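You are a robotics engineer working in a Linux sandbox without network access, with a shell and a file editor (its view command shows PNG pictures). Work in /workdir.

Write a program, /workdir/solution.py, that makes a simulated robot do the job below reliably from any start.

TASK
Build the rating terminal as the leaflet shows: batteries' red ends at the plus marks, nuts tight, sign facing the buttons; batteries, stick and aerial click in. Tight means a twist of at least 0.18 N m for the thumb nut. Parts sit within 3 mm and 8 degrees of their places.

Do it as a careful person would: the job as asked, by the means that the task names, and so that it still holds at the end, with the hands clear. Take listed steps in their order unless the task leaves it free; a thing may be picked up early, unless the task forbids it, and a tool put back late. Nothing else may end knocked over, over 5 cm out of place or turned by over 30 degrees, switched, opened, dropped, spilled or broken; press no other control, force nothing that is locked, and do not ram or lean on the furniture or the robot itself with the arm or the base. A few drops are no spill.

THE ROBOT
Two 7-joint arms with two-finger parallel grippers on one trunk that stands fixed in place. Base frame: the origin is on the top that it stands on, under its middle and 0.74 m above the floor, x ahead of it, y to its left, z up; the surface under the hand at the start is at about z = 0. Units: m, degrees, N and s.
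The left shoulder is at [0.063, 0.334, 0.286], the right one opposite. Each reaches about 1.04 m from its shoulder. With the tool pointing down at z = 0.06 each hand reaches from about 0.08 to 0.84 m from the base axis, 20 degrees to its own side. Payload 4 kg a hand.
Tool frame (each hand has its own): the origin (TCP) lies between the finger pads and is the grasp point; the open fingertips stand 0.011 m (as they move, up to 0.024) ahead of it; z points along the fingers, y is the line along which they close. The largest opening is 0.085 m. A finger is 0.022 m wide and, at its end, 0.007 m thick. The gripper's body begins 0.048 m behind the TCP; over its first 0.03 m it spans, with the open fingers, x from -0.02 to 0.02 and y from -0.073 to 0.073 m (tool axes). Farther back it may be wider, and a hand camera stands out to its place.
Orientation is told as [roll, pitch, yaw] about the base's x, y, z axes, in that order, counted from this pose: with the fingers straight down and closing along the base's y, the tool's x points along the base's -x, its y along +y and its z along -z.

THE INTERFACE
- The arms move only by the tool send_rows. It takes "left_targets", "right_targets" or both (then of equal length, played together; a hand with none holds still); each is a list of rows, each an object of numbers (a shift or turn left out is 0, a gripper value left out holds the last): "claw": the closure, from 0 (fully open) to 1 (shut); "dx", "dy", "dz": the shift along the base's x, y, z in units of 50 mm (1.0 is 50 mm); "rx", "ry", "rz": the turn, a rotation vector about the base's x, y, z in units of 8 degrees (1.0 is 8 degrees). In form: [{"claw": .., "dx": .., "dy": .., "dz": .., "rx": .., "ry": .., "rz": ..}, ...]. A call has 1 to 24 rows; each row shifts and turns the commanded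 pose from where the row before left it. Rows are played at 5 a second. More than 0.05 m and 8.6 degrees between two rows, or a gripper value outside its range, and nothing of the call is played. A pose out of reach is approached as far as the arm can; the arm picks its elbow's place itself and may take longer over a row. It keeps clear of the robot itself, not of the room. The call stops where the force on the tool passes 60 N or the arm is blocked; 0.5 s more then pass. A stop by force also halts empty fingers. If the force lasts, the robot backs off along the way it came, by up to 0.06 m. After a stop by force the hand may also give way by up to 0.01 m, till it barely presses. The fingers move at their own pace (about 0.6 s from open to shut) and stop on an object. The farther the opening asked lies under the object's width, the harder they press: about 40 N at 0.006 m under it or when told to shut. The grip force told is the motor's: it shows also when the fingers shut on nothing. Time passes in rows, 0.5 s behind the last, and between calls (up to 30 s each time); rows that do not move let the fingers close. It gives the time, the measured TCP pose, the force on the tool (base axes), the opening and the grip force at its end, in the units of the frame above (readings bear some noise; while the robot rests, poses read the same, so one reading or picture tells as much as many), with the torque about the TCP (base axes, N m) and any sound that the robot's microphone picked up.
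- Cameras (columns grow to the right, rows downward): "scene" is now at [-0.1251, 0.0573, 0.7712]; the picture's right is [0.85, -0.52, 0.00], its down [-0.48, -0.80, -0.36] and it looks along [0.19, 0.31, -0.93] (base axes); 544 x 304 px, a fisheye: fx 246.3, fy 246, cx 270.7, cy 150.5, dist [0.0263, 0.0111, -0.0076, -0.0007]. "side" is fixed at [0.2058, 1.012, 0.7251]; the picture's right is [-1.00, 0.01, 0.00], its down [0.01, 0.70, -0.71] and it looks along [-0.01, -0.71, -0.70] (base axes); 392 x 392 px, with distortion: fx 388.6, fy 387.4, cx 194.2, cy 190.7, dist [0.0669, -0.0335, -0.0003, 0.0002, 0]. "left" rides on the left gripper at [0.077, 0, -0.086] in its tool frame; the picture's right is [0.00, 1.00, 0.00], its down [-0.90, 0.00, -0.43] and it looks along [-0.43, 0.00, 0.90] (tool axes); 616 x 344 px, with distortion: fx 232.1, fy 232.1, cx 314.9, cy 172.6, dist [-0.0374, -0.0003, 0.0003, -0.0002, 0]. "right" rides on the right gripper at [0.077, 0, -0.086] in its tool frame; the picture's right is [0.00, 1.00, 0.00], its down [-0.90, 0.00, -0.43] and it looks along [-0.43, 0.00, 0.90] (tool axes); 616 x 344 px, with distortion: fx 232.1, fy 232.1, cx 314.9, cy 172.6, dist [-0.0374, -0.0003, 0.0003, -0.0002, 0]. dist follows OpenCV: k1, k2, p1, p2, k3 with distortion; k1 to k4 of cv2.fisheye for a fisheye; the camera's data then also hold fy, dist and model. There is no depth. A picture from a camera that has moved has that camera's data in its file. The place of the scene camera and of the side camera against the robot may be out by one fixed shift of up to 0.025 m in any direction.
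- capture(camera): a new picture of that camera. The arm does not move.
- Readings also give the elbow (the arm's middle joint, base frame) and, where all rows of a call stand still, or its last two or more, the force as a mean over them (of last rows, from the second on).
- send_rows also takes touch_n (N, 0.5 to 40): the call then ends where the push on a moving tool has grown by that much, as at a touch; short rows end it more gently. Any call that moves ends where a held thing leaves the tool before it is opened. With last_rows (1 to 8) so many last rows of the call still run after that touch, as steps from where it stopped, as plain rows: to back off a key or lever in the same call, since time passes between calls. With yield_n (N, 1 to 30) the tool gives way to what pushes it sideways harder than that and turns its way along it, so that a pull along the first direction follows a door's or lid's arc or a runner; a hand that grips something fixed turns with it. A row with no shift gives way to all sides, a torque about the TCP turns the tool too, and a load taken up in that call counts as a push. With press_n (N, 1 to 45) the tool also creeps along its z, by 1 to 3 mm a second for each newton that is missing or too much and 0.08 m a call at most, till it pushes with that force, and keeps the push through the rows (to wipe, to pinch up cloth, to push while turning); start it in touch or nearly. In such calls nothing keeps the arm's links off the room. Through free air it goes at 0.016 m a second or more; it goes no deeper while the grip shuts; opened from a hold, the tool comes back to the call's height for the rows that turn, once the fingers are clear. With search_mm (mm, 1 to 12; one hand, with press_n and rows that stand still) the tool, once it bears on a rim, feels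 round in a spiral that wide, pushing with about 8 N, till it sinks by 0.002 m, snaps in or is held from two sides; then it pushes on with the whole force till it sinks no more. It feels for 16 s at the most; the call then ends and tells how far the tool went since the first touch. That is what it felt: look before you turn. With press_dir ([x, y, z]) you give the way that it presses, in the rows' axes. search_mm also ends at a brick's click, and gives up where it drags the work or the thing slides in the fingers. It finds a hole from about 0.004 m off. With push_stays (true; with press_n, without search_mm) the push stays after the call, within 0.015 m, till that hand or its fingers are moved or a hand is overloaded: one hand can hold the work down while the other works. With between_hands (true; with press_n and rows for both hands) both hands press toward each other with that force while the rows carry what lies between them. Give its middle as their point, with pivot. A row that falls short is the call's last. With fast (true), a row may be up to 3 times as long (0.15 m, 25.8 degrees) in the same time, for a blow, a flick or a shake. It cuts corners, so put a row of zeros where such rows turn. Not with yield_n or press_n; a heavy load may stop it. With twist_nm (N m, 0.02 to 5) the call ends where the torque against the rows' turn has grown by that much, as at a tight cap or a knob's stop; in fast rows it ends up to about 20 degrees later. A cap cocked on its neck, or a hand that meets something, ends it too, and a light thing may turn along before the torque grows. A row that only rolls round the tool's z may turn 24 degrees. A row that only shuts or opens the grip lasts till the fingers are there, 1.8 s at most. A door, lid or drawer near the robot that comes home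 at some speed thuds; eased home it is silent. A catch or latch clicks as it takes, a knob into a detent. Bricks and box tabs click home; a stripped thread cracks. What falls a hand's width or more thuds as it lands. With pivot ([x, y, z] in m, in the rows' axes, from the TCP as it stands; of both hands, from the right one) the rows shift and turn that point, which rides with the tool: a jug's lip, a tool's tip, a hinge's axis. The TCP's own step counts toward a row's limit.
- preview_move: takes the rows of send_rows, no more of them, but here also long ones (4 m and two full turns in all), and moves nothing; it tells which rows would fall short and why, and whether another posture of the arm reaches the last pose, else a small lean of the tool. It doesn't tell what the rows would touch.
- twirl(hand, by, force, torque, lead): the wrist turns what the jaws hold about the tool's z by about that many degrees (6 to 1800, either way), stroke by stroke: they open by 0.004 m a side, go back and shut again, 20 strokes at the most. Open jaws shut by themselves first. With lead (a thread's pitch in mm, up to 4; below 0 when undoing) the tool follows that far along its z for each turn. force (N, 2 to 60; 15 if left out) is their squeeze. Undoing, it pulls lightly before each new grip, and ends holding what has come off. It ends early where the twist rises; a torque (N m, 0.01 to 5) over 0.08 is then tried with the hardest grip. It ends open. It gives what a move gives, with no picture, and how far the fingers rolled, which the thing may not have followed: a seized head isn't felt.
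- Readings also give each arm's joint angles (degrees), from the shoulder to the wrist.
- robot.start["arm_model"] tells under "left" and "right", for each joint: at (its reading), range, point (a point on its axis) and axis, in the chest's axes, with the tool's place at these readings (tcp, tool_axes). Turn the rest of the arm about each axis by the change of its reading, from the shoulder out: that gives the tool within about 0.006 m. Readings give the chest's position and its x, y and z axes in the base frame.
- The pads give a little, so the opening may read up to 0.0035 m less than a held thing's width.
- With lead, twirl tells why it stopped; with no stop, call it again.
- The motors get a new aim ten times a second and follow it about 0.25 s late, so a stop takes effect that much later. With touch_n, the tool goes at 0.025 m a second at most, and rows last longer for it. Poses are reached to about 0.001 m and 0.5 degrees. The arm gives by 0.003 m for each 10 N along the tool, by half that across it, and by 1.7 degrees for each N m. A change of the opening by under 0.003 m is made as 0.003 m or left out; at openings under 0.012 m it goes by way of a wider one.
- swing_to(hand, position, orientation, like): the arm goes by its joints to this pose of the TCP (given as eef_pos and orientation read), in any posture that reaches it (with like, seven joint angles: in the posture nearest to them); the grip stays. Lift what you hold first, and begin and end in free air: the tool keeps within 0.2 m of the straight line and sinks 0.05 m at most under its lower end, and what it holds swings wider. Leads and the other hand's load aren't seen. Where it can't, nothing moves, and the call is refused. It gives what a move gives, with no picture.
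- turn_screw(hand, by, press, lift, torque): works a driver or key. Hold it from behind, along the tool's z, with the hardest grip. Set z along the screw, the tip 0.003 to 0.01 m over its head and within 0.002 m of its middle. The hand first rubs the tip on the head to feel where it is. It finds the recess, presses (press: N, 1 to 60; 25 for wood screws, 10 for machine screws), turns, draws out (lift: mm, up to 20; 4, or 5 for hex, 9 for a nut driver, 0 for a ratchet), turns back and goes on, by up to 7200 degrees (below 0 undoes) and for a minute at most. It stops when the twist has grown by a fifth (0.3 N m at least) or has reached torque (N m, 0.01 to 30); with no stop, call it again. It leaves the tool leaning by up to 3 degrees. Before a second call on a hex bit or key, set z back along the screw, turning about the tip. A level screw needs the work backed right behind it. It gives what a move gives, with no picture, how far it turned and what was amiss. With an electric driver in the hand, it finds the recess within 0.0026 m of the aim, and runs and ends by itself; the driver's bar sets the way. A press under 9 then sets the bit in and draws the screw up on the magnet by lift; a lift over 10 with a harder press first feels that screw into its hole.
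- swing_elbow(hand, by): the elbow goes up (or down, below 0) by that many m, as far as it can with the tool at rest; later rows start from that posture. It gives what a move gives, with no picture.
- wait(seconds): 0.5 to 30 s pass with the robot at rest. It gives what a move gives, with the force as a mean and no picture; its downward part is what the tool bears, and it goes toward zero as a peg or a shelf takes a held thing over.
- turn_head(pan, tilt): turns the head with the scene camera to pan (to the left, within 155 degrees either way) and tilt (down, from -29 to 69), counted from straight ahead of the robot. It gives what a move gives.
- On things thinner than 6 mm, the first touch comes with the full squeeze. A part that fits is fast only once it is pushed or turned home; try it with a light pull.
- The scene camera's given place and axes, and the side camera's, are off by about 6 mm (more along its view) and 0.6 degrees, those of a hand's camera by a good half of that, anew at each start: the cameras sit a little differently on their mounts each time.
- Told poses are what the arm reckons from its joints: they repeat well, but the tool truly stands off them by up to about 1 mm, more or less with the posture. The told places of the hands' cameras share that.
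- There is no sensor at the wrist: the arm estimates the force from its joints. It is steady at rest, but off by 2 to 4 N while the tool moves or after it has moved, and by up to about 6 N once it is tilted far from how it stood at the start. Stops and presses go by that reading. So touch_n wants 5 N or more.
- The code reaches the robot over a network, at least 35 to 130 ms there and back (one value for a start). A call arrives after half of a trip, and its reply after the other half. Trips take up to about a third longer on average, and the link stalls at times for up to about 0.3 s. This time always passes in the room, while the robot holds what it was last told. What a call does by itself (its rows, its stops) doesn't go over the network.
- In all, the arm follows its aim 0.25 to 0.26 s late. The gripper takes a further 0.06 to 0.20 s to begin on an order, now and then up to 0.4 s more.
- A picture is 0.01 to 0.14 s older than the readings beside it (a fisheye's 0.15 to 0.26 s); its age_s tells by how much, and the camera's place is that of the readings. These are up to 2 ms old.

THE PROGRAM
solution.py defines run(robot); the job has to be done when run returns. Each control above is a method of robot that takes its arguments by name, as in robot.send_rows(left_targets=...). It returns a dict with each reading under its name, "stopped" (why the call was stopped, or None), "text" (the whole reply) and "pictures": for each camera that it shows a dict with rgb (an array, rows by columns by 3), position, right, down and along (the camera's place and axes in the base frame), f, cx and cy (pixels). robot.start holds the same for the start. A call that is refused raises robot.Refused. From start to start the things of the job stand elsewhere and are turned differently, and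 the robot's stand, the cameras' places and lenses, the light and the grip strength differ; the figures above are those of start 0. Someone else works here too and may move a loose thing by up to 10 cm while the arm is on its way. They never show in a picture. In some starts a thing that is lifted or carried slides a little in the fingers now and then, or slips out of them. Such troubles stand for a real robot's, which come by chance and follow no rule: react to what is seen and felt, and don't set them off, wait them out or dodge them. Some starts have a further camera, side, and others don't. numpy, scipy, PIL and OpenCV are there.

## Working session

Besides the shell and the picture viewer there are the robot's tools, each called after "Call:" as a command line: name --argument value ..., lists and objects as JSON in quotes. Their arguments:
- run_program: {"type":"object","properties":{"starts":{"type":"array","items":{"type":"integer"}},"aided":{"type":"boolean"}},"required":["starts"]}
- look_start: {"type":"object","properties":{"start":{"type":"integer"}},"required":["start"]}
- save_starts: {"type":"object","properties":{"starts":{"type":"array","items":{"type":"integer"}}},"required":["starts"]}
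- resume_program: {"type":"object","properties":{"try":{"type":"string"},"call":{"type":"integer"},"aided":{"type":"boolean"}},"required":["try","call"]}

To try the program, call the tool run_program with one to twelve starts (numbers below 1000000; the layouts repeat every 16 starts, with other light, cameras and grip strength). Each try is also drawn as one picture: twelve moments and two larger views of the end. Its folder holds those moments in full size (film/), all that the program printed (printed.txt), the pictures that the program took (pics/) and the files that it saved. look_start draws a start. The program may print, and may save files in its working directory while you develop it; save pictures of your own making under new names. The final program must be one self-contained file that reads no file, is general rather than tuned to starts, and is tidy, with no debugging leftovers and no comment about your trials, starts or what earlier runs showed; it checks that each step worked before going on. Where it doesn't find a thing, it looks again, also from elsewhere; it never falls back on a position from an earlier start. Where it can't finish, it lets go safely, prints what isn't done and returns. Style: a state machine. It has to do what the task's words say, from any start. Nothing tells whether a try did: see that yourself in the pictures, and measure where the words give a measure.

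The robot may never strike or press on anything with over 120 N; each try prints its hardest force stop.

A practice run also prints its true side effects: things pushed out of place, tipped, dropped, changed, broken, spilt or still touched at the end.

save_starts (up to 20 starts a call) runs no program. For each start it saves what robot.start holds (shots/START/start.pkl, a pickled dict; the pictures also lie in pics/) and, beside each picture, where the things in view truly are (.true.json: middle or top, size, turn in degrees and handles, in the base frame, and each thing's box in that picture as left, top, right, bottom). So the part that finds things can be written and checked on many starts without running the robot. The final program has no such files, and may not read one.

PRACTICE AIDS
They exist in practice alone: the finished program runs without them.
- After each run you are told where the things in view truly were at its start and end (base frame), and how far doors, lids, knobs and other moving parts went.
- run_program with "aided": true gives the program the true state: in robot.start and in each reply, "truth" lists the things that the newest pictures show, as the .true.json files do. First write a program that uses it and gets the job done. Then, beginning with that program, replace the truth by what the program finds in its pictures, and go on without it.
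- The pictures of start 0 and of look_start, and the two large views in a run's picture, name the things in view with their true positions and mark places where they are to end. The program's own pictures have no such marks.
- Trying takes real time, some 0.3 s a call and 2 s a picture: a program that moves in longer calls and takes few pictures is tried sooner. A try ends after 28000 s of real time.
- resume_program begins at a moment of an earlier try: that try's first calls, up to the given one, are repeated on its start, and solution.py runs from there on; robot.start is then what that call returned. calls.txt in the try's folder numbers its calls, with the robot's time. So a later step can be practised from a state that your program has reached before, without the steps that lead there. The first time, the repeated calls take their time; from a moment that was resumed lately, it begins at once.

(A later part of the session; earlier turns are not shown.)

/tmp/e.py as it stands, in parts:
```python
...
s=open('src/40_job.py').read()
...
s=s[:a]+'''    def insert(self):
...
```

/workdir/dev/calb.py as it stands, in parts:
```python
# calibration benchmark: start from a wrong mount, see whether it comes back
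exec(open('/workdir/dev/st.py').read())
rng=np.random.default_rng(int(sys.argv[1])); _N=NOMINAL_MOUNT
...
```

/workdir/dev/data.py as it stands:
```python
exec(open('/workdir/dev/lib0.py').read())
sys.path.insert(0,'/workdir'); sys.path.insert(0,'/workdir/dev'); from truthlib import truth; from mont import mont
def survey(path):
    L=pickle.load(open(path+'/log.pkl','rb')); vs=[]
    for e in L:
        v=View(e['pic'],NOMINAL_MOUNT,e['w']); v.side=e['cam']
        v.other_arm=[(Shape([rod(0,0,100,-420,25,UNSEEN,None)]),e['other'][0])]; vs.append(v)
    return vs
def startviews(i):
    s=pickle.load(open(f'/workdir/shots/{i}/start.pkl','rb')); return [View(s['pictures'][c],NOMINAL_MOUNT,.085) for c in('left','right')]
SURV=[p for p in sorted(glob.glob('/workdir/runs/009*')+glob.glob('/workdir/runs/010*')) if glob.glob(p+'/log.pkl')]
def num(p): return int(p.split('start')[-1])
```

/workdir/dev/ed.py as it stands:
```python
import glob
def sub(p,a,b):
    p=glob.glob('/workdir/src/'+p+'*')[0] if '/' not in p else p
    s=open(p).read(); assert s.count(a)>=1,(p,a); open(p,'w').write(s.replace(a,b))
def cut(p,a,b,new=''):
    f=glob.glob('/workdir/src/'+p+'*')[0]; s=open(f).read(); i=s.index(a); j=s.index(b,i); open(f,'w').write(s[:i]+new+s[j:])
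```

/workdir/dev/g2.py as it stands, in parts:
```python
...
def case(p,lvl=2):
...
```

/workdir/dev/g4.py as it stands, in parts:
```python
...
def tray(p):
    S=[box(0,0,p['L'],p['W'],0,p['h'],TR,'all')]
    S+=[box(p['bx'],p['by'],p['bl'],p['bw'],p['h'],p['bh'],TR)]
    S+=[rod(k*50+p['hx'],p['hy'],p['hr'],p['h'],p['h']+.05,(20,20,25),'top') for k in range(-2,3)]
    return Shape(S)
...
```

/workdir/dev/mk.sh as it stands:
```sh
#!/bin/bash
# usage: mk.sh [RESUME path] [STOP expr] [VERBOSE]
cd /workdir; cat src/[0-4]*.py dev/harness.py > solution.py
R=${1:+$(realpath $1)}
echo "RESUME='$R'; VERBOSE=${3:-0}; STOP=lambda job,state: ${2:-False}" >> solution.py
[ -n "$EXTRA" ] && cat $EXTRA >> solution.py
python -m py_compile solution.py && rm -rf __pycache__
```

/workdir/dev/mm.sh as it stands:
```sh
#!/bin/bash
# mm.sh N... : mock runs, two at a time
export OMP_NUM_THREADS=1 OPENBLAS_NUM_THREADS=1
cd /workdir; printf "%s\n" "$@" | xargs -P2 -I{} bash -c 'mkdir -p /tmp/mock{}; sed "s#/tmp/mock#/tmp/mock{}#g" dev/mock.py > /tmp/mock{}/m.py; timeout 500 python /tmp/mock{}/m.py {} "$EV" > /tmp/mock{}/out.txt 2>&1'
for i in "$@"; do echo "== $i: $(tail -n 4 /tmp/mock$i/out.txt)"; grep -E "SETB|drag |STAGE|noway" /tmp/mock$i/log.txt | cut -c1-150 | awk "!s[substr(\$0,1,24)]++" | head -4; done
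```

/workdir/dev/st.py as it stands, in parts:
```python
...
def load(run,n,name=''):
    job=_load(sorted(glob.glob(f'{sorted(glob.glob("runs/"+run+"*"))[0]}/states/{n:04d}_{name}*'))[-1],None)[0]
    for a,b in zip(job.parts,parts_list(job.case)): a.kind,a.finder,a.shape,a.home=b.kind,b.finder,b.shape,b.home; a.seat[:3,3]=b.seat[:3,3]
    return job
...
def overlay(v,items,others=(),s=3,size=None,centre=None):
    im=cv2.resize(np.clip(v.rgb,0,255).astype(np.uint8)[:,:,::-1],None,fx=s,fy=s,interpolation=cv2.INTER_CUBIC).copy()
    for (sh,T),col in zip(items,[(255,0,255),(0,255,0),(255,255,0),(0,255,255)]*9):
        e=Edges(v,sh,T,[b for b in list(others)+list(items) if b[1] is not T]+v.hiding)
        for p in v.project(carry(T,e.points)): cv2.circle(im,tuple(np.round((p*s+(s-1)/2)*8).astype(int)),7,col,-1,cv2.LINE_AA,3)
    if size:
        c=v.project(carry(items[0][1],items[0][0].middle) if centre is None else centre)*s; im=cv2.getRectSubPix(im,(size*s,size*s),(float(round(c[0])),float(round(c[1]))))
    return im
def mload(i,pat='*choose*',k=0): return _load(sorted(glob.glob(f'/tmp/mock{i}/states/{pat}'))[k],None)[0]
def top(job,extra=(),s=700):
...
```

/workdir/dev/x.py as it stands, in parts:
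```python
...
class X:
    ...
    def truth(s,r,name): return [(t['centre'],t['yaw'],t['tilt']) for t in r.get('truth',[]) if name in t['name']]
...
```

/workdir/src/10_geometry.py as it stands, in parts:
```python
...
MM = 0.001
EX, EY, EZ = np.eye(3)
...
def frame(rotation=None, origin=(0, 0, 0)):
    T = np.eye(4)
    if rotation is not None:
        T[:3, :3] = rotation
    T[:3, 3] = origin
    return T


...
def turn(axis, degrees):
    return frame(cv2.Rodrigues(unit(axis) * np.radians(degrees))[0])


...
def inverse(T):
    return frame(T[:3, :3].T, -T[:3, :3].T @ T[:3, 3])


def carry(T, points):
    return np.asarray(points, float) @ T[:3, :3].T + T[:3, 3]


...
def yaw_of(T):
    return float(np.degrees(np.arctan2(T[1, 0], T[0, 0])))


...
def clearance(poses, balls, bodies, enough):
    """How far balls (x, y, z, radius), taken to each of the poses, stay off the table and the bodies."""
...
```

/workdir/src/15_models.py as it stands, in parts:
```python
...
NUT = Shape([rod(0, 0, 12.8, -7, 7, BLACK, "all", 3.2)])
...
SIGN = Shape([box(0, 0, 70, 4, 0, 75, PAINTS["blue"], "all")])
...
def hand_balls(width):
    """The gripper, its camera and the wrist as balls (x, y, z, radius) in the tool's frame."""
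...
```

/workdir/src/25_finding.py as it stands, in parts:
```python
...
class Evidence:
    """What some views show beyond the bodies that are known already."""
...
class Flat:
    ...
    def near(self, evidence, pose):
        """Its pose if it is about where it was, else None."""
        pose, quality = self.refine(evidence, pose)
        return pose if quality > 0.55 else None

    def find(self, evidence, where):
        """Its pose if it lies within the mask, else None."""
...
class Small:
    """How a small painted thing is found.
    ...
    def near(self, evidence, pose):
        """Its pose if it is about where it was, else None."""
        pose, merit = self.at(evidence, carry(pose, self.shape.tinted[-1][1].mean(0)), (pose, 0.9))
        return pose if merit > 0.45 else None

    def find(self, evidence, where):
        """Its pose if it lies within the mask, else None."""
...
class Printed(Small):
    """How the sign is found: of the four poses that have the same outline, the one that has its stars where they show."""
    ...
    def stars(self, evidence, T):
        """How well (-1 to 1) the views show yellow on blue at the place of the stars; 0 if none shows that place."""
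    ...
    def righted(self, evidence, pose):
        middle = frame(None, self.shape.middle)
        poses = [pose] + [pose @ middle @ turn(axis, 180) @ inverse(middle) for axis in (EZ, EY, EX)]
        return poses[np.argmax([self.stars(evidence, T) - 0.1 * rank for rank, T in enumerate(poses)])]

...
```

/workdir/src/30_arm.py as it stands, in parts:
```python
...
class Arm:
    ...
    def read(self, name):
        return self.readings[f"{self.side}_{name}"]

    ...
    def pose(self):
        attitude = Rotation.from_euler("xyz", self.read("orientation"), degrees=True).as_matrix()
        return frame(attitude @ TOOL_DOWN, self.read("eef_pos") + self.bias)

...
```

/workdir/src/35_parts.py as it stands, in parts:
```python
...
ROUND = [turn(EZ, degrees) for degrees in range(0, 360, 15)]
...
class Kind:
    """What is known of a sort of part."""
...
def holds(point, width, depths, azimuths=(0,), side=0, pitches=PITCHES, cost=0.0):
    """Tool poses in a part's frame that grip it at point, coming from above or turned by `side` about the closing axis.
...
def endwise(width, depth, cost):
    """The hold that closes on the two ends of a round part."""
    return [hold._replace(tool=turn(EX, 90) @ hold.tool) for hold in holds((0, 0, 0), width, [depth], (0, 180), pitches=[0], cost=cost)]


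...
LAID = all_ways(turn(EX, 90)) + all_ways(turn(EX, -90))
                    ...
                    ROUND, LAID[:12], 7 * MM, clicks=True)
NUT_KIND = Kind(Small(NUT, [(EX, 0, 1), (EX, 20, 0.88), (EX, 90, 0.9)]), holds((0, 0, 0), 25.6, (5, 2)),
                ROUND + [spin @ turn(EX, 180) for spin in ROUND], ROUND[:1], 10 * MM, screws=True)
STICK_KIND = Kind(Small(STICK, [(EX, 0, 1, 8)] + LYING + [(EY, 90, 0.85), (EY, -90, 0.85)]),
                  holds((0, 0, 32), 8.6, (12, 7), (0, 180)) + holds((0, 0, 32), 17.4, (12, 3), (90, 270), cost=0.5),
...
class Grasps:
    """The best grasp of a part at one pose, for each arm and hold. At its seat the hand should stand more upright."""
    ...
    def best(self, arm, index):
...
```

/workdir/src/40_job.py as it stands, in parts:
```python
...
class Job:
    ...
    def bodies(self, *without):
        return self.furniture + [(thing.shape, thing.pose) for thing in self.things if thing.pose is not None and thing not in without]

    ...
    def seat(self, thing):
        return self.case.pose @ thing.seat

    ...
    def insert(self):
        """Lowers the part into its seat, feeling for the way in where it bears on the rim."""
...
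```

```bash
cd /workdir; for i in 2 7 14; do echo == $i; grep -n -E "sign" -A6 /tmp/mock$i/log.txt | cut -c1-170 | sed -n 1,45p | grep -v swing; done; cat dev/p1.py | head -30
```

```text
== 2
45:     sign [ 400.94 -159.95   49.58] tip0
46-     cpu 14
47-[87 t=66.6000000000003] approach battery  
48-[94 t=71.80000000000038] pick  [127.94 -29.05   6.95] tip90 
49-     move right seat cost 0.4 tilt 0,0 open 26,26 [  0.56  48.56 -66.55]
50-   #100 74.00000000000041 r 1 {} z 26.0 F [0, 0, 0] w 0.01391655822771688 0
51-     fit#101 held q=0.96 d [0. 0. 0.] [-0.  -0.3 -0.2]
--
288:[530 t=297.7999999999921] approach sign  
291:  !! SETBACK no grasp takes the sign further
292-[540 t=307.3999999999917] recover   
293:[541 t=308.19999999999163] seek sign  
296:[549 t=314.79999999999137] approach sign  
297:  !! SETBACK no grasp takes the sign further
298-[549 t=314.79999999999137] recover   
299:[549 t=314.79999999999137] seek sign  
300:[555 t=320.59999999999104] approach sign  
301:  !! SETBACK no grasp takes the sign further
302-[555 t=320.59999999999104] recover   
303:[555 t=320.59999999999104] seek sign  
304:[561 t=324.3999999999908] approach sign  
305:  !! SETBACK no grasp takes the sign further
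306-[561 t=324.3999999999908] recover   
307:[561 t=324.3999999999908] seek sign  
308:[567 t=329.7999999999905] approach sign  
309:  !! SETBACK no grasp takes the sign further
310-[567 t=329.7999999999905] recover   
311:[567 t=329.7999999999905] seek sign  
312:[573 t=335.1999999999902] approach sign  
313:  !! SETBACK no grasp takes the sign further
314-[573 t=335.1999999999902] recover   
315:[573 t=335.1999999999902] seek sign  
316:[579 t=338.99999999999] approach sign  
317:  !! SETBACK no grasp takes the sign further
318-[579 t=338.99999999999] recover   
319:[579 t=338.99999999999] seek sign  
320:[585 t=343.7999999999897] approach sign  
321-[592 t=345.19999999998964] pick  [ 401.   -159.91   50.1 ] tip0 
322-     move right seat cost 3.3 tilt 0,0 open 16,16 [  0.6   60.8  -48.56]
323-   #598 351.99999999998926 r 1 {} z 88.1 F [0, 0, 0] w 0.004013300428157916 0
324-     fit#599 held q=0.96 d [-0.  0.  0.] [-0.  0. -0.]
== 7
50:     sign [386.02 -54.77  49.49] tip0
51-     cpu 16
52-[91 t=67.80000000000031] approach battery  
55-[101 t=75.8000000000004] pick  [ 236.09 -200.99    6.91] tip90 
56-     move right seat cost 2.1 tilt 15,15 open 20,26 [  0.7   78.1  -66.96]
--
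319:[612 t=363.5999999999886] approach sign  
322:  !! SETBACK no grasp takes the sign further
323-[622 t=372.7999999999882] recover   
324:[623 t=373.59999999998814] seek sign  
327:[631 t=382.79999999998773] approach sign  
328:  !! SETBACK no grasp takes the sign further
329-[631 t=382.79999999998773] recover   
330:[631 t=382.79999999998773] seek sign  
331:[637 t=387.99999999998744] approach sign  
332:  !! SETBACK no grasp takes the sign further
333-[637 t=387.99999999998744] recover   
334:[637 t=387.99999999998744] seek sign  
335:[643 t=392.1999999999872] approach sign  
336:  !! SETBACK no grasp takes the sign further
337-[643 t=392.1999999999872] recover   
338:[643 t=392.1999999999872] seek sign  
339:[649 t=397.99999999998687] approach sign  
340:  !! SETBACK no grasp takes the sign further
341-[649 t=397.99999999998687] recover   
342:[649 t=397.99999999998687] seek sign  
343:[655 t=402.19999999998663] approach sign  
344:  !! SETBACK no grasp takes the sign further
345-[655 t=402.19999999998663] recover   
346:[655 t=402.19999999998663] seek sign  
347:[661 t=406.5999999999864] approach sign  
348:  !! SETBACK no grasp takes the sign further
349-[661 t=406.5999999999864] recover   
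350:[661 t=406.5999999999864] seek sign  
351:[667 t=412.59999999998604] approach sign  
352:  !! SETBACK no grasp takes the sign further
353-[667 t=412.59999999998604] recover   
354:[667 t=412.59999999998604] seek sign  
355:[673 t=416.5999999999858] approach sign  
== 14
45:     sign [ 379.97 -125.16   49.61] tip0
46-     cpu 17
47-[87 t=64.40000000000026] approach battery  
49-[95 t=68.6000000000003] pick  [127.93 -92.96   6.93] tip90 
50-     move right seat cost 1.6 tilt 15,15 open 26,26 [   0.53   30.72 -145.99]
51-   #101 70.80000000000034 r 1 {} z 28.0 F [0, 0, 0] w 0.013870718245334476 0
--
301:[562 t=343.3999999999903] approach sign  
302:  !! SETBACK no grasp takes the sign further
303-[562 t=343.3999999999903] recover   
304:[563 t=344.19999999999027] seek sign  
305:[569 t=348.99999999999] approach sign  
306:  !! SETBACK no grasp takes the sign further
307-[569 t=348.99999999999] recover   
308:[569 t=348.99999999999] seek sign  
309:[575 t=354.99999999998965] approach sign  
310:  !! SETBACK no grasp takes the sign further
311-[575 t=354.99999999998965] recover   
312:[575 t=354.99999999998965] seek sign  
313:[581 t=359.99999999998937] approach sign  
317:  !! SETBACK no grasp takes the sign further
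318-[609 t=380.59999999998837] recover   
319:[610 t=381.3999999999883] seek sign  
322:[619 t=390.9999999999879] approach sign  
323:  !! SETBACK no grasp takes the sign further
324-[619 t=390.9999999999879] recover   
325:[619 t=390.9999999999879] seek sign  
326:[625 t=395.59999999998763] approach sign  
327:  !! SETBACK no grasp takes the sign further
328-[625 t=395.59999999998763] recover   
329:[625 t=395.59999999998763] seek sign  
330:[631 t=400.79999999998734] approach sign  
331:  !! SETBACK no grasp takes the sign further
332-[631 t=400.79999999998734] recover   
333:[631 t=400.79999999998734] seek sign  
334:[637 t=405.79999999998705] approach sign  
335:  !! SETBACK no grasp takes the sign further
336-[637 t=405.79999999998705] recover   
337:[637 t=405.79999999998705] seek sign  
exec(open('/workdir/dev/data.py').read())
import time
NAMES=dict(zip(BUTTON_COLOURS,('one','two','three','four','five')))
def scene(i):
    tr=truth(i); case=Thing('case',CASE_FINDER); parts=parts_list(case); used=[]
    def get(n):
        t=[t for t in tr if n in t['name'] and t not in used][0]; used.append(t); return t
    t=get('case'); case.pose=level(*(np.array(t['centre'])-carry(turn(EZ,t['yaw']),(0,0,0)))[:2],0,t['yaw'])
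    for p in parts:
        n=NAMES[p.name.split()[0]] if 'button' in p.name else p.name; t=get(n); A=turn(EZ,t['yaw'])
        if n=='battery': A=A@turn(EY,90)
        if n=='thumb nut' and t['tilt']>60: A=A@turn(EX,90)
        p.pose=moved(A,np.array(t['centre'])-carry(A,p.shape.middle))
    tray=moved(parts[-1].pose,(0,0,0))@shift(0,-.087,0); tray[2,3]=0
    return case,parts,tray
class R(dict):
    def __missing__(s,k): return [0,0,0]
if __name__=='__main__':
  arms=[Arm(None,R(),s) for s in('left','right')]
  for i in map(int,sys.argv[1:] or range(16)):
    case,parts,tray=scene(i); out=[]; t0=time.time()
    for p in parts:
        bodies=[(TRUNK,np.eye(4)),(TRAY,tray),(CASE,case.pose)]+[(q.shape,q.pose) for q in parts if q is not p]
        goal=case.pose@p.seat; m=best_move(Grasps(p.kind,p.pose,arms,bodies),Grasps(p.kind,goal,arms,bodies,2.5))
        out.append(p.name.split()[0][:3]+('=NONE' if m is None else f"{m.arm.side[0].upper()}{m.cost:.0f}"+(f"/{angle(m.pick.tool[:3,2],-EZ):.0f},{angle(m.place.tool[:3,2],-EZ):.0f}" if angle(m.pick.tool[:3,2],-EZ)>5 else '')))
        p.pose=goal
    print(i,' '.join(out),round(time.time()-t0,1))
```

```bash
cd /workdir; cat > /tmp/a.py <<'E'
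exec(open('/workdir/dev/st.py').read())
for i,n in((2,'0540'),(7,'0622'),(14,'0562')):
    job=mload(i,n+'*'); j0=mload(i,'*choose*',0); s=job.parts[-1]; 
    print(i,'first',j0.parts[-1].pose[:3].ravel())
    s.pose=s.finder.find(Evidence(job.views,job.bodies(s)),job.table) if job.views else None
    print(None if s.pose is None else s.pose[:3].ravel(), 'tray',job.tray.pose[:3,3],yaw_of(job.tray.pose))
    s.pose=j0.parts[-1].pose
    b=job.bodies(s)
    src=Grasps(s.kind,s.pose,job.arms,b,0,False); dst=Grasps(s.kind,job.seat(s),job.arms,b,0,True)
    for a in job.arms:
        print(a.side,[round(src.best(a,k).cost,1) for k in range(len(s.kind.holds))],[round(dst.best(a,k).cost,1) for k in range(len(s.kind.holds))])
    print([clearance([s.pose@s.kind.holds[0].tool],hand_balls(.016),[x],.02) for x in b])
E
python /tmp/a.py
```

```text
2 first [-0.    1.    0.    0.4  -1.   -0.    0.   -0.16  0.   -0.    1.    0.01]
[ 0.   -1.   -0.    0.4  -1.   -0.    0.   -0.16 -0.    0.   -1.    0.09] tray [ 0.31 -0.16 -0.  ] -90.02371293582875
left [np.float64(0.5), np.float64(0.5), np.float64(1.1), np.float64(1.1), inf, np.float64(2.3), inf, np.float64(0.0), np.float64(0.3), np.float64(0.3), inf, np.float64(1.1), inf, np.float64(2.6)] [inf, inf, np.float64(1.5), inf, np.float64(4.5), inf, np.float64(8.3), inf, np.float64(0.6), inf, np.float64(2.5), inf, np.float64(5.6), inf]
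right [np.float64(0.1), np.float64(0.3), np.float64(0.4), np.float64(1.0), np.float64(1.3), np.float64(2.3), np.float64(3.7), np.float64(0.2), np.float64(0.3), np.float64(0.6), np.float64(1.0), np.float64(1.7), np.float64(2.2), np.float64(3.4)] [np.float64(0.3), np.float64(0.8), np.float64(1.0), np.float64(2.6), np.float64(4.5), np.float64(5.7), inf, np.float64(0.0), np.float64(0.6), np.float64(0.7), np.float64(4.1), np.float64(2.6), inf, np.float64(5.9)]
[0.02, 0.02, 0.02, 0.02, 0.02, 0.02, 0.02, 0.02, 0.02, 0.02, 0.02, 0.02, 0.02, 0.02, 0.02, 0.02, 0.02, 0.02, 0.02]
7 first [-0.02  1.    0.    0.39 -1.   -0.02 -0.   -0.05 -0.   -0.    1.    0.01]
[-0.01 -1.    0.01  0.39 -1.    0.01  0.   -0.05 -0.   -0.01 -1.    0.09] tray [ 0.3  -0.05  0.  ] -90.98155342939324
left [np.float64(0.3), np.float64(0.4), np.float64(1.0), np.float64(1.1), np.float64(2.0), np.float64(2.3), inf, np.float64(0.0), np.float64(0.3), np.float64(0.3), np.float64(1.0), np.float64(1.2), inf, np.float64(3.2)] [np.float64(1.8), inf, np.float64(3.4), inf, np.float64(5.7), inf, inf, np.float64(0.0), np.float64(0.6), inf, np.float64(2.5), inf, np.float64(5.6), inf]
right [np.float64(0.0), np.float64(0.3), np.float64(0.4), np.float64(1.0), np.float64(1.3), np.float64(2.3), np.float64(3.9), np.float64(0.3), np.float64(0.4), np.float64(0.8), np.float64(1.0), np.float64(2.0), np.float64(2.3), np.float64(3.4)] [np.float64(0.8), np.float64(2.0), np.float64(1.4), inf, np.float64(3.8), inf, inf, np.float64(0.8), np.float64(1.4), np.float64(2.0), np.float64(3.7), inf, inf, inf]
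[0.02, 0.02, 0.02, 0.02, 0.02, 0.02, 0.02, 0.02, 0.02, 0.02, 0.02, 0.02, 0.02, 0.02, 0.02, 0.02, 0.02, 0.02, 0.02]
14 first [-0.    1.   -0.    0.38 -1.   -0.   -0.   -0.13 -0.    0.    1.    0.01]
[ 0.   -1.   -0.    0.38 -1.   -0.   -0.   -0.13  0.    0.   -1.    0.09] tray [ 0.29 -0.12 -0.  ] -89.9484840334941
left [np.float64(0.5), np.float64(0.5), np.float64(1.2), np.float64(1.1), np.float64(2.7), np.float64(2.3), inf, np.float64(0.0), np.float64(0.3), np.float64(0.3), np.float64(1.8), np.float64(1.2), inf, np.float64(2.9)] [np.float64(0.2), np.float64(0.7), np.float64(1.2), np.float64(3.1), np.float64(3.8), np.float64(6.5), np.float64(7.5), np.float64(0.0), np.float64(0.6), np.float64(0.8), np.float64(2.5), np.float64(3.6), np.float64(5.6), np.float64(9.3)]
right [np.float64(0.1), np.float64(0.3), np.float64(0.4), np.float64(1.0), np.float64(1.3), np.float64(2.3), np.float64(4.1), np.float64(0.2), np.float64(0.4), np.float64(0.7), np.float64(1.0), np.float64(1.9), np.float64(2.3), np.float64(3.5)] [np.float64(0.0), np.float64(0.6), np.float64(0.6), inf, np.float64(2.6), inf, np.float64(6.6), np.float64(1.2), np.float64(1.1), np.float64(2.3), np.float64(2.6), inf, np.float64(5.6), inf]
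[0.02, 0.02, 0.02, 0.02, 0.02, 0.02, 0.02, 0.02, 0.02, 0.02, 0.02, 0.02, 0.02, 0.02, 0.02, 0.02, 0.02, 0.02, 0.02]
```

```bash
cd /workdir; cat > /tmp/a.py <<'E'
exec(open('/workdir/dev/st.py').read())
ims=[]
for i,n in((2,'0540'),(7,'0622'),(14,'0562')):
    job=mload(i,n+'*'); j0=mload(i,'*choose*',0); s=job.parts[-1]; pose=j0.parts[-1].pose
    ev=Evidence(job.views,job.bodies(s)); middle=frame(None,s.shape.middle)
    for v in job.views:
        ev=Evidence([v],job.bodies(s))
        print(i,[round(s.finder.stars(ev,T),2) for T in [pose] + [pose @ middle @ turn(axis, 180) @ inverse(middle) for axis in (EZ, EY, EX)]], v.eye)
        ims.append(overlay(v,[(SIGN,pose)],s=2,size=200))
cv2.imwrite('/tmp/a.png',np.hstack(ims))
E
python /tmp/a.py
```

```text
2 [0.0, np.float32(-0.91), 0.0, 0.0] [ 0.48 -0.24  0.27]
2 [0.0, 0.0, 0.0, 0.0] [ 0.4  -0.24  0.23]
7 [0.0, np.float32(-0.91), 0.0, 0.0] [0.47 0.02 0.27]
7 [0.0, 0.0, 0.0, 0.0] [0.39 0.02 0.23]
14 [0.0, np.float32(-0.91), 0.0, 0.0] [ 0.45 -0.13  0.23]
14 [0.0, np.float32(-0.91), 0.0, 0.0] [ 0.45 -0.21  0.19]
```

View /tmp/a.png

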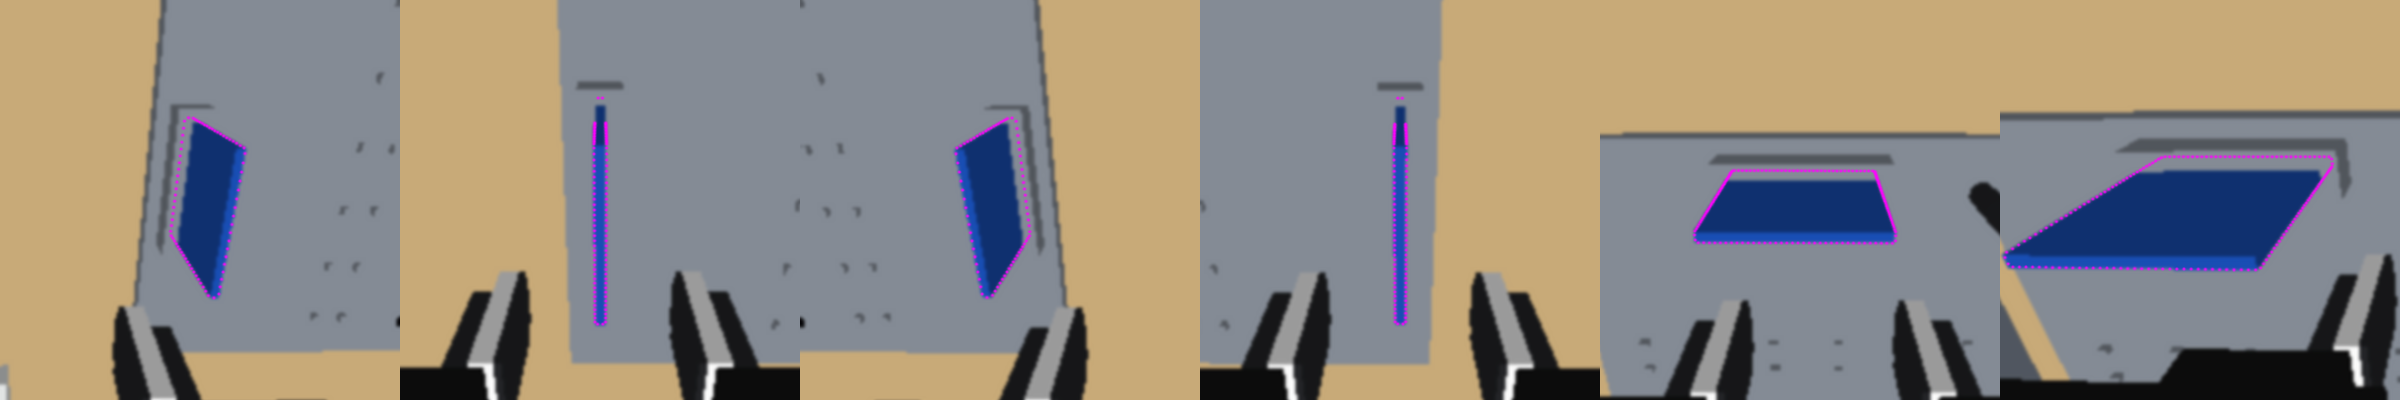

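```bash
cd /workdir; cat > /tmp/a.py <<'E'
exec(open('/workdir/dev/st.py').read())
R=Printed.righted
def r(self,ev,pose):
    middle=frame(None,self.shape.middle)
    print(pose[:3].ravel(),[round(self.stars(ev,T),2) for T in [pose] + [pose @ middle @ turn(axis, 180) @ inverse(middle) for axis in (EZ, EY, EX)]]); return R(self,ev,pose)
Printed.righted=r
for i,n in((2,'0540'),(14,'0562')):
    job=mload(i,n+'*'); j0=mload(i,'*choose*',0); s=job.parts[-1]; pose=j0.parts[-1].pose
    print(s.finder.near(Evidence(job.views,job.bodies(s)),pose)[:3].ravel())
E
python /tmp/a.py
```

```text
[-0.   -1.    0.    0.4   1.   -0.    0.   -0.16 -0.    0.    1.    0.01] [np.float32(-0.91), 0.0, np.float32(0.44), 0.0]
[ 0.   -1.   -0.    0.4  -1.   -0.   -0.   -0.16  0.    0.   -1.    0.09]
[ 0.    1.    0.    0.38 -1.    0.    0.   -0.13  0.   -0.    1.    0.01] [0.0, np.float32(-0.95), 0.0, np.float32(0.6)]
[ 0.   -1.   -0.    0.38 -1.   -0.   -0.   -0.13  0.    0.   -1.    0.09]
```

```bash
cd /workdir; python - <<'E'
import sys; sys.path.insert(0,'dev')
from ed import *
sub('25','''        return poses[np.argmax([self.stars(evidence, T) - 0.1 * rank for rank, T in enumerate(poses)])]''',
'''        return poses[np.argmax([self.stars(evidence, T) - 0.1 * rank - 2 * (T[2, 2] < -0.5) for rank, T in enumerate(poses)])]''')
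E
grep -n -E "thumb nut|SETB" /tmp/mock13/log.txt | head -12 | cut -c1-170; cat > /tmp/a.py <<'E'
exec(open('/workdir/dev/st.py').read())
job=mload(13,'*choose*',10); s=job.parts[10]; print(s.pose, job.case.pose, job.parts[11].pose)
cv2.imwrite('/tmp/a.png',top(job))
E
python /tmp/a.py; python - <<'E'
import json,glob
for t in json.load(open(glob.glob('/workdir/shots/13/pics/*scene*.true.json')[0])).get('things',[]) if 0 else []: print(t)
exec(open('/workdir/dev/data.py').read())
for i in range(16):
    print(i,[(np.round(t['centre'],3).tolist(),t['tilt'],t['yaw']) for t in truth(i) if 'nut' in t['name']])
E
```

```text
46:     thumb nut [347.88  85.92  12.7 ] tip90
47:     thumb nut [340.98 -96.99  18.94] tip0
224:[397 t=238.59999999999542] approach thumb nut  
225:  !! SETBACK no grasp takes the thumb nut further
227:[398 t=239.39999999999537] seek thumb nut  
228:[405 t=246.99999999999494] approach thumb nut  
234:  !! SETBACK no grasp takes the thumb nut further
236:[418 t=256.1999999999947] seek thumb nut  
237:[424 t=259.7999999999945] approach thumb nut  
238:  !! SETBACK no grasp takes the thumb nut further
240:[424 t=259.7999999999945] seek thumb nut  
241:[430 t=264.9999999999942] approach thumb nut  
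[[ 1.   -0.    0.01  0.35]
 [ 0.01 -0.   -1.    0.09]
 [ 0.    1.   -0.    0.01]
 [ 0.    0.    0.    1.  ]] [[ 0.11  0.99  0.    0.28]
 [-0.99  0.11  0.    0.27]
 [ 0.    0.    1.    0.  ]
 [ 0.    0.    0.    1.  ]] [[ 1.   -0.    0.    0.34]
 [ 0.    1.   -0.   -0.1 ]
 [-0.    0.    1.    0.02]
 [ 0.    0.    0.    1.  ]]
0 [([0.281, 0.02, 0.019], 3, -9.0), ([0.296, -0.053, 0.019], 0, -127.0)]
1 [([0.296, 0.056, 0.019], 0, -142.0), ([0.232, -0.11, 0.019], 0, -101.0)]
2 [([0.344, -0.116, 0.019], 0, -90.0), ([0.305, -0.231, 0.019], 3, 25.0)]
3 [([0.323, 0.12, 0.019], 0, -90.0), ([0.326, -0.021, 0.019], 0, -106.0)]
4 [([0.334, 0.05, 0.019], 0, 5.0), ([0.333, -0.108, 0.019], 0, 16.0)]
5 [([0.346, -0.056, 0.019], 0, 29.0), ([0.291, -0.222, 0.007], 0, -170.0)]
6 [([0.271, -0.12, 0.019], 3, -106.0), ([0.315, -0.279, 0.019], 0, 136.0)]
7 [([0.33, -0.01, 0.019], 0, -91.0), ([0.356, -0.092, 0.019], 0, -15.0)]
8 [([0.338, -0.075, 0.019], 0, -86.0), ([0.37, -0.156, 0.019], 0, -164.0)]
9 [([0.277, -0.032, 0.019], 0, -91.0), ([0.276, -0.122, 0.019], 0, -91.0)]
10 [([0.261, 0.05, 0.019], 0, 58.0), ([0.259, -0.045, 0.019], 0, 63.0)]
11 [([0.323, 0.02, 0.019], 0, -90.0), ([0.301, -0.103, 0.019], 0, 51.0)]
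12 [([0.323, 0.095, 0.019], 0, 21.0), ([0.306, -0.022, 0.019], 0, 116.0)]
13 [([0.348, 0.086, 0.012], 90, 179.0), ([0.341, -0.097, 0.019], 0, -90.0)]
14 [([0.317, -0.065, 0.019], 0, 11.0), ([0.291, -0.214, 0.019], 3, 92.0)]
15 [([0.34, 0.006, 0.019], 0, -91.0), ([0.339, -0.084, 0.019], 0, -91.0)]
```

```bash
cd /workdir; cat > /tmp/a.py <<'E'
exec(open('/workdir/dev/st.py').read())
job=mload(13,'*choose*',10); s=job.parts[10]; print(carry(inverse(job.tray.pose),s.centre), yaw_of(job.tray.pose), (inverse(job.tray.pose)@s.pose)[:3,2])
b=job.bodies(s)
src=Grasps(s.kind,s.pose,job.arms,b,0,False)
for a in job.arms: print(a.side,[float(round(src.best(a,k).cost,1)) for k in range(len(s.kind.holds))])
E
python /tmp/a.py; ls shots/13/pics; python - <<'E'
import cv2
a=[cv2.imread(f'/workdir/shots/13/pics/000_{n}.png') for n in ('right','left')]
cv2.imwrite('/tmp/a.png',cv2.resize(cv2.vconcat(a),None,fx=2,fy=2))
E
```

```text
[-0.14  0.04  0.01] -89.94995045245201 [ 1.    0.01 -0.  ]
left [inf, inf, inf, inf, inf, inf, inf, inf, inf, inf, inf, inf, inf, inf]
right [inf, inf, inf, inf, inf, inf, inf, inf, inf, inf, inf, inf, inf, inf]
000_left.json
000_left.png
000_left.true.json
000_right.json
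000_right.png
000_right.true.json
000_scene.json
000_scene.png
000_scene.true.json
000_side.json
000_side.png
000_side.true.json
```

View /tmp/a.png

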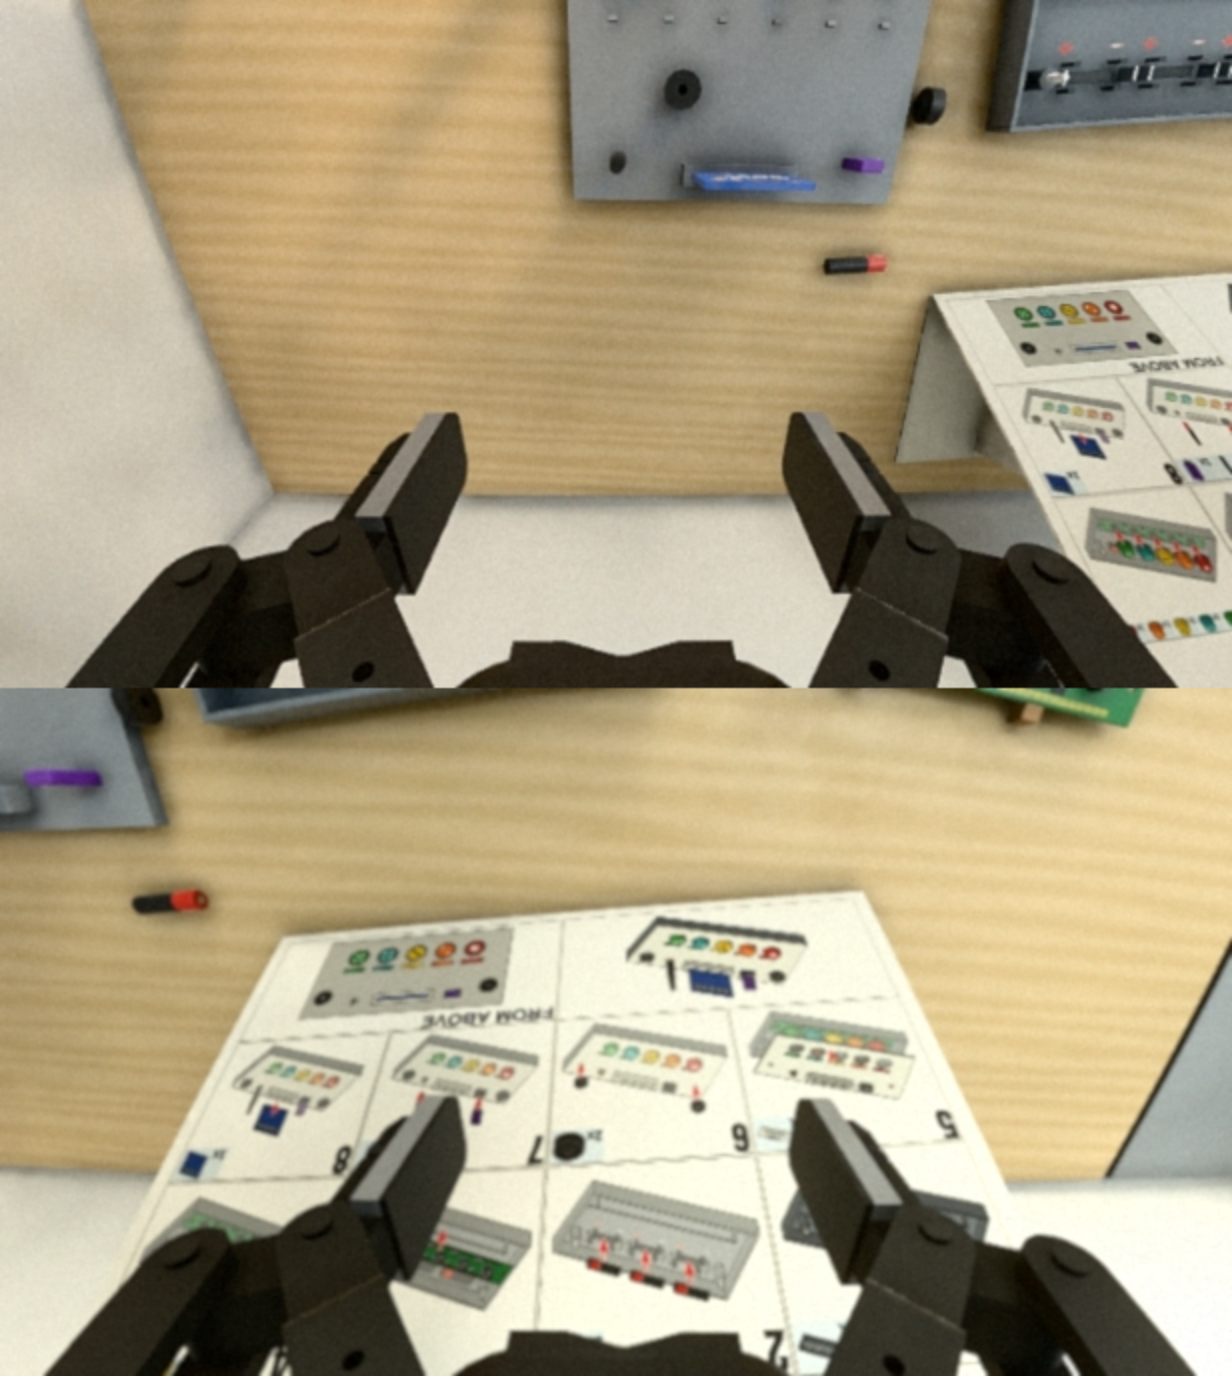

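```bash
cd /workdir; python - <<'E'
import sys; sys.path.insert(0,'dev')
from ed import *
sub('35','''NUT_KIND = Kind(Small(NUT, [(EX, 0, 1), (EX, 20, 0.88), (EX, 90, 0.9)]), holds((0, 0, 0), 25.6, (5, 2)),
                ROUND + [spin @ turn(EX, 180) for spin in ROUND], ROUND[:1], 10 * MM, screws=True)''',
'''NUT_KIND = Kind(Small(NUT, [(EX, 0, 1), (EX, 20, 0.88), (EX, 90, 0.9)]),
                holds((0, 0, 0), 25.6, (5, 2)) + holds((0, 0, 0), 25.6, [7], side=90, pitches=[0], cost=2) + endwise(14, 5, 2),
                ROUND + [spin @ turn(EX, 180) for spin in ROUND], ROUND[:1] + LAID[:6], 10 * MM, screws=True)''')
E
dev/mk.sh; dev/mm.sh 13 7 14 10 2>&1 | cut -c1-200
```

```text
== 13: The terminal is built.
fitted 15 time 383.19999999998805
     move right STAGE [132.    4.   12.8] cost 3.5 tilt 0,0 open 38,38 [ 0.35 19.87 12.17]
     move right STAGE [420. 328.   7.] cost 11.0 tilt 45,45 open 38,38 [   0.61   43.66 -110.23]
== 7: The terminal is built.
fitted 15 time 375.5999999999883
     move left STAGE [396. 748.   0.] cost 0.1 tilt 0,0 open 30,30 [  0.49  38.6  -80.39]
     drag left [ 44.06 -33.04] -26.0 room -0.049 0.022
     move left STAGE [ 480. -116.    7.] cost 0.7 tilt 15,15 open 38,38 [ 0.53 27.22  2.92]
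     noway left 0 ways [ 0.38 -0.15  0.1 ] 120 -> [0.4  0.27 0.11] 169 [ 0.58 57.8  -3.61  0.37 34.23 -0.64] [55. 46. -2. 76.  2. 58.  2.]
== 14: The terminal is built.
fitted 15 time 378.59999999998865
     noway right 12 ways [ 0.42 -0.34  0.34] 0 -> [0.33 0.06 0.3 ] 180 [   0.51   80.1  -177.68    0.54   69.79  -65.62] [117. -38.  77.  95.  37.  95
     noway left 0 ways [ 0.44 -0.17  0.15] 120 -> [ 0.37 -0.21  0.1 ] 120 [ 0.65 73.75 -6.93  0.64 67.03  0.33] [ 46.  53. -17.  54.  14.  75.  -0.]
  !! SETBACK the left arm has no way there
== 10: The terminal is built.
fitted 15 time 391.9999999999874
     noway left 0 ways [ 0.07 -0.05  0.08] 81 -> [0.19 0.32 0.07] 88 [  0.54  74.82  -5.4    0.27  40.49 -33.09] [ 78.  51. -23.  87.  18.  78.  -8.]
  !! SETBACK the left arm has no way there
     drag right [65.99 10.97] -26.0 room -0.018 0.023
```

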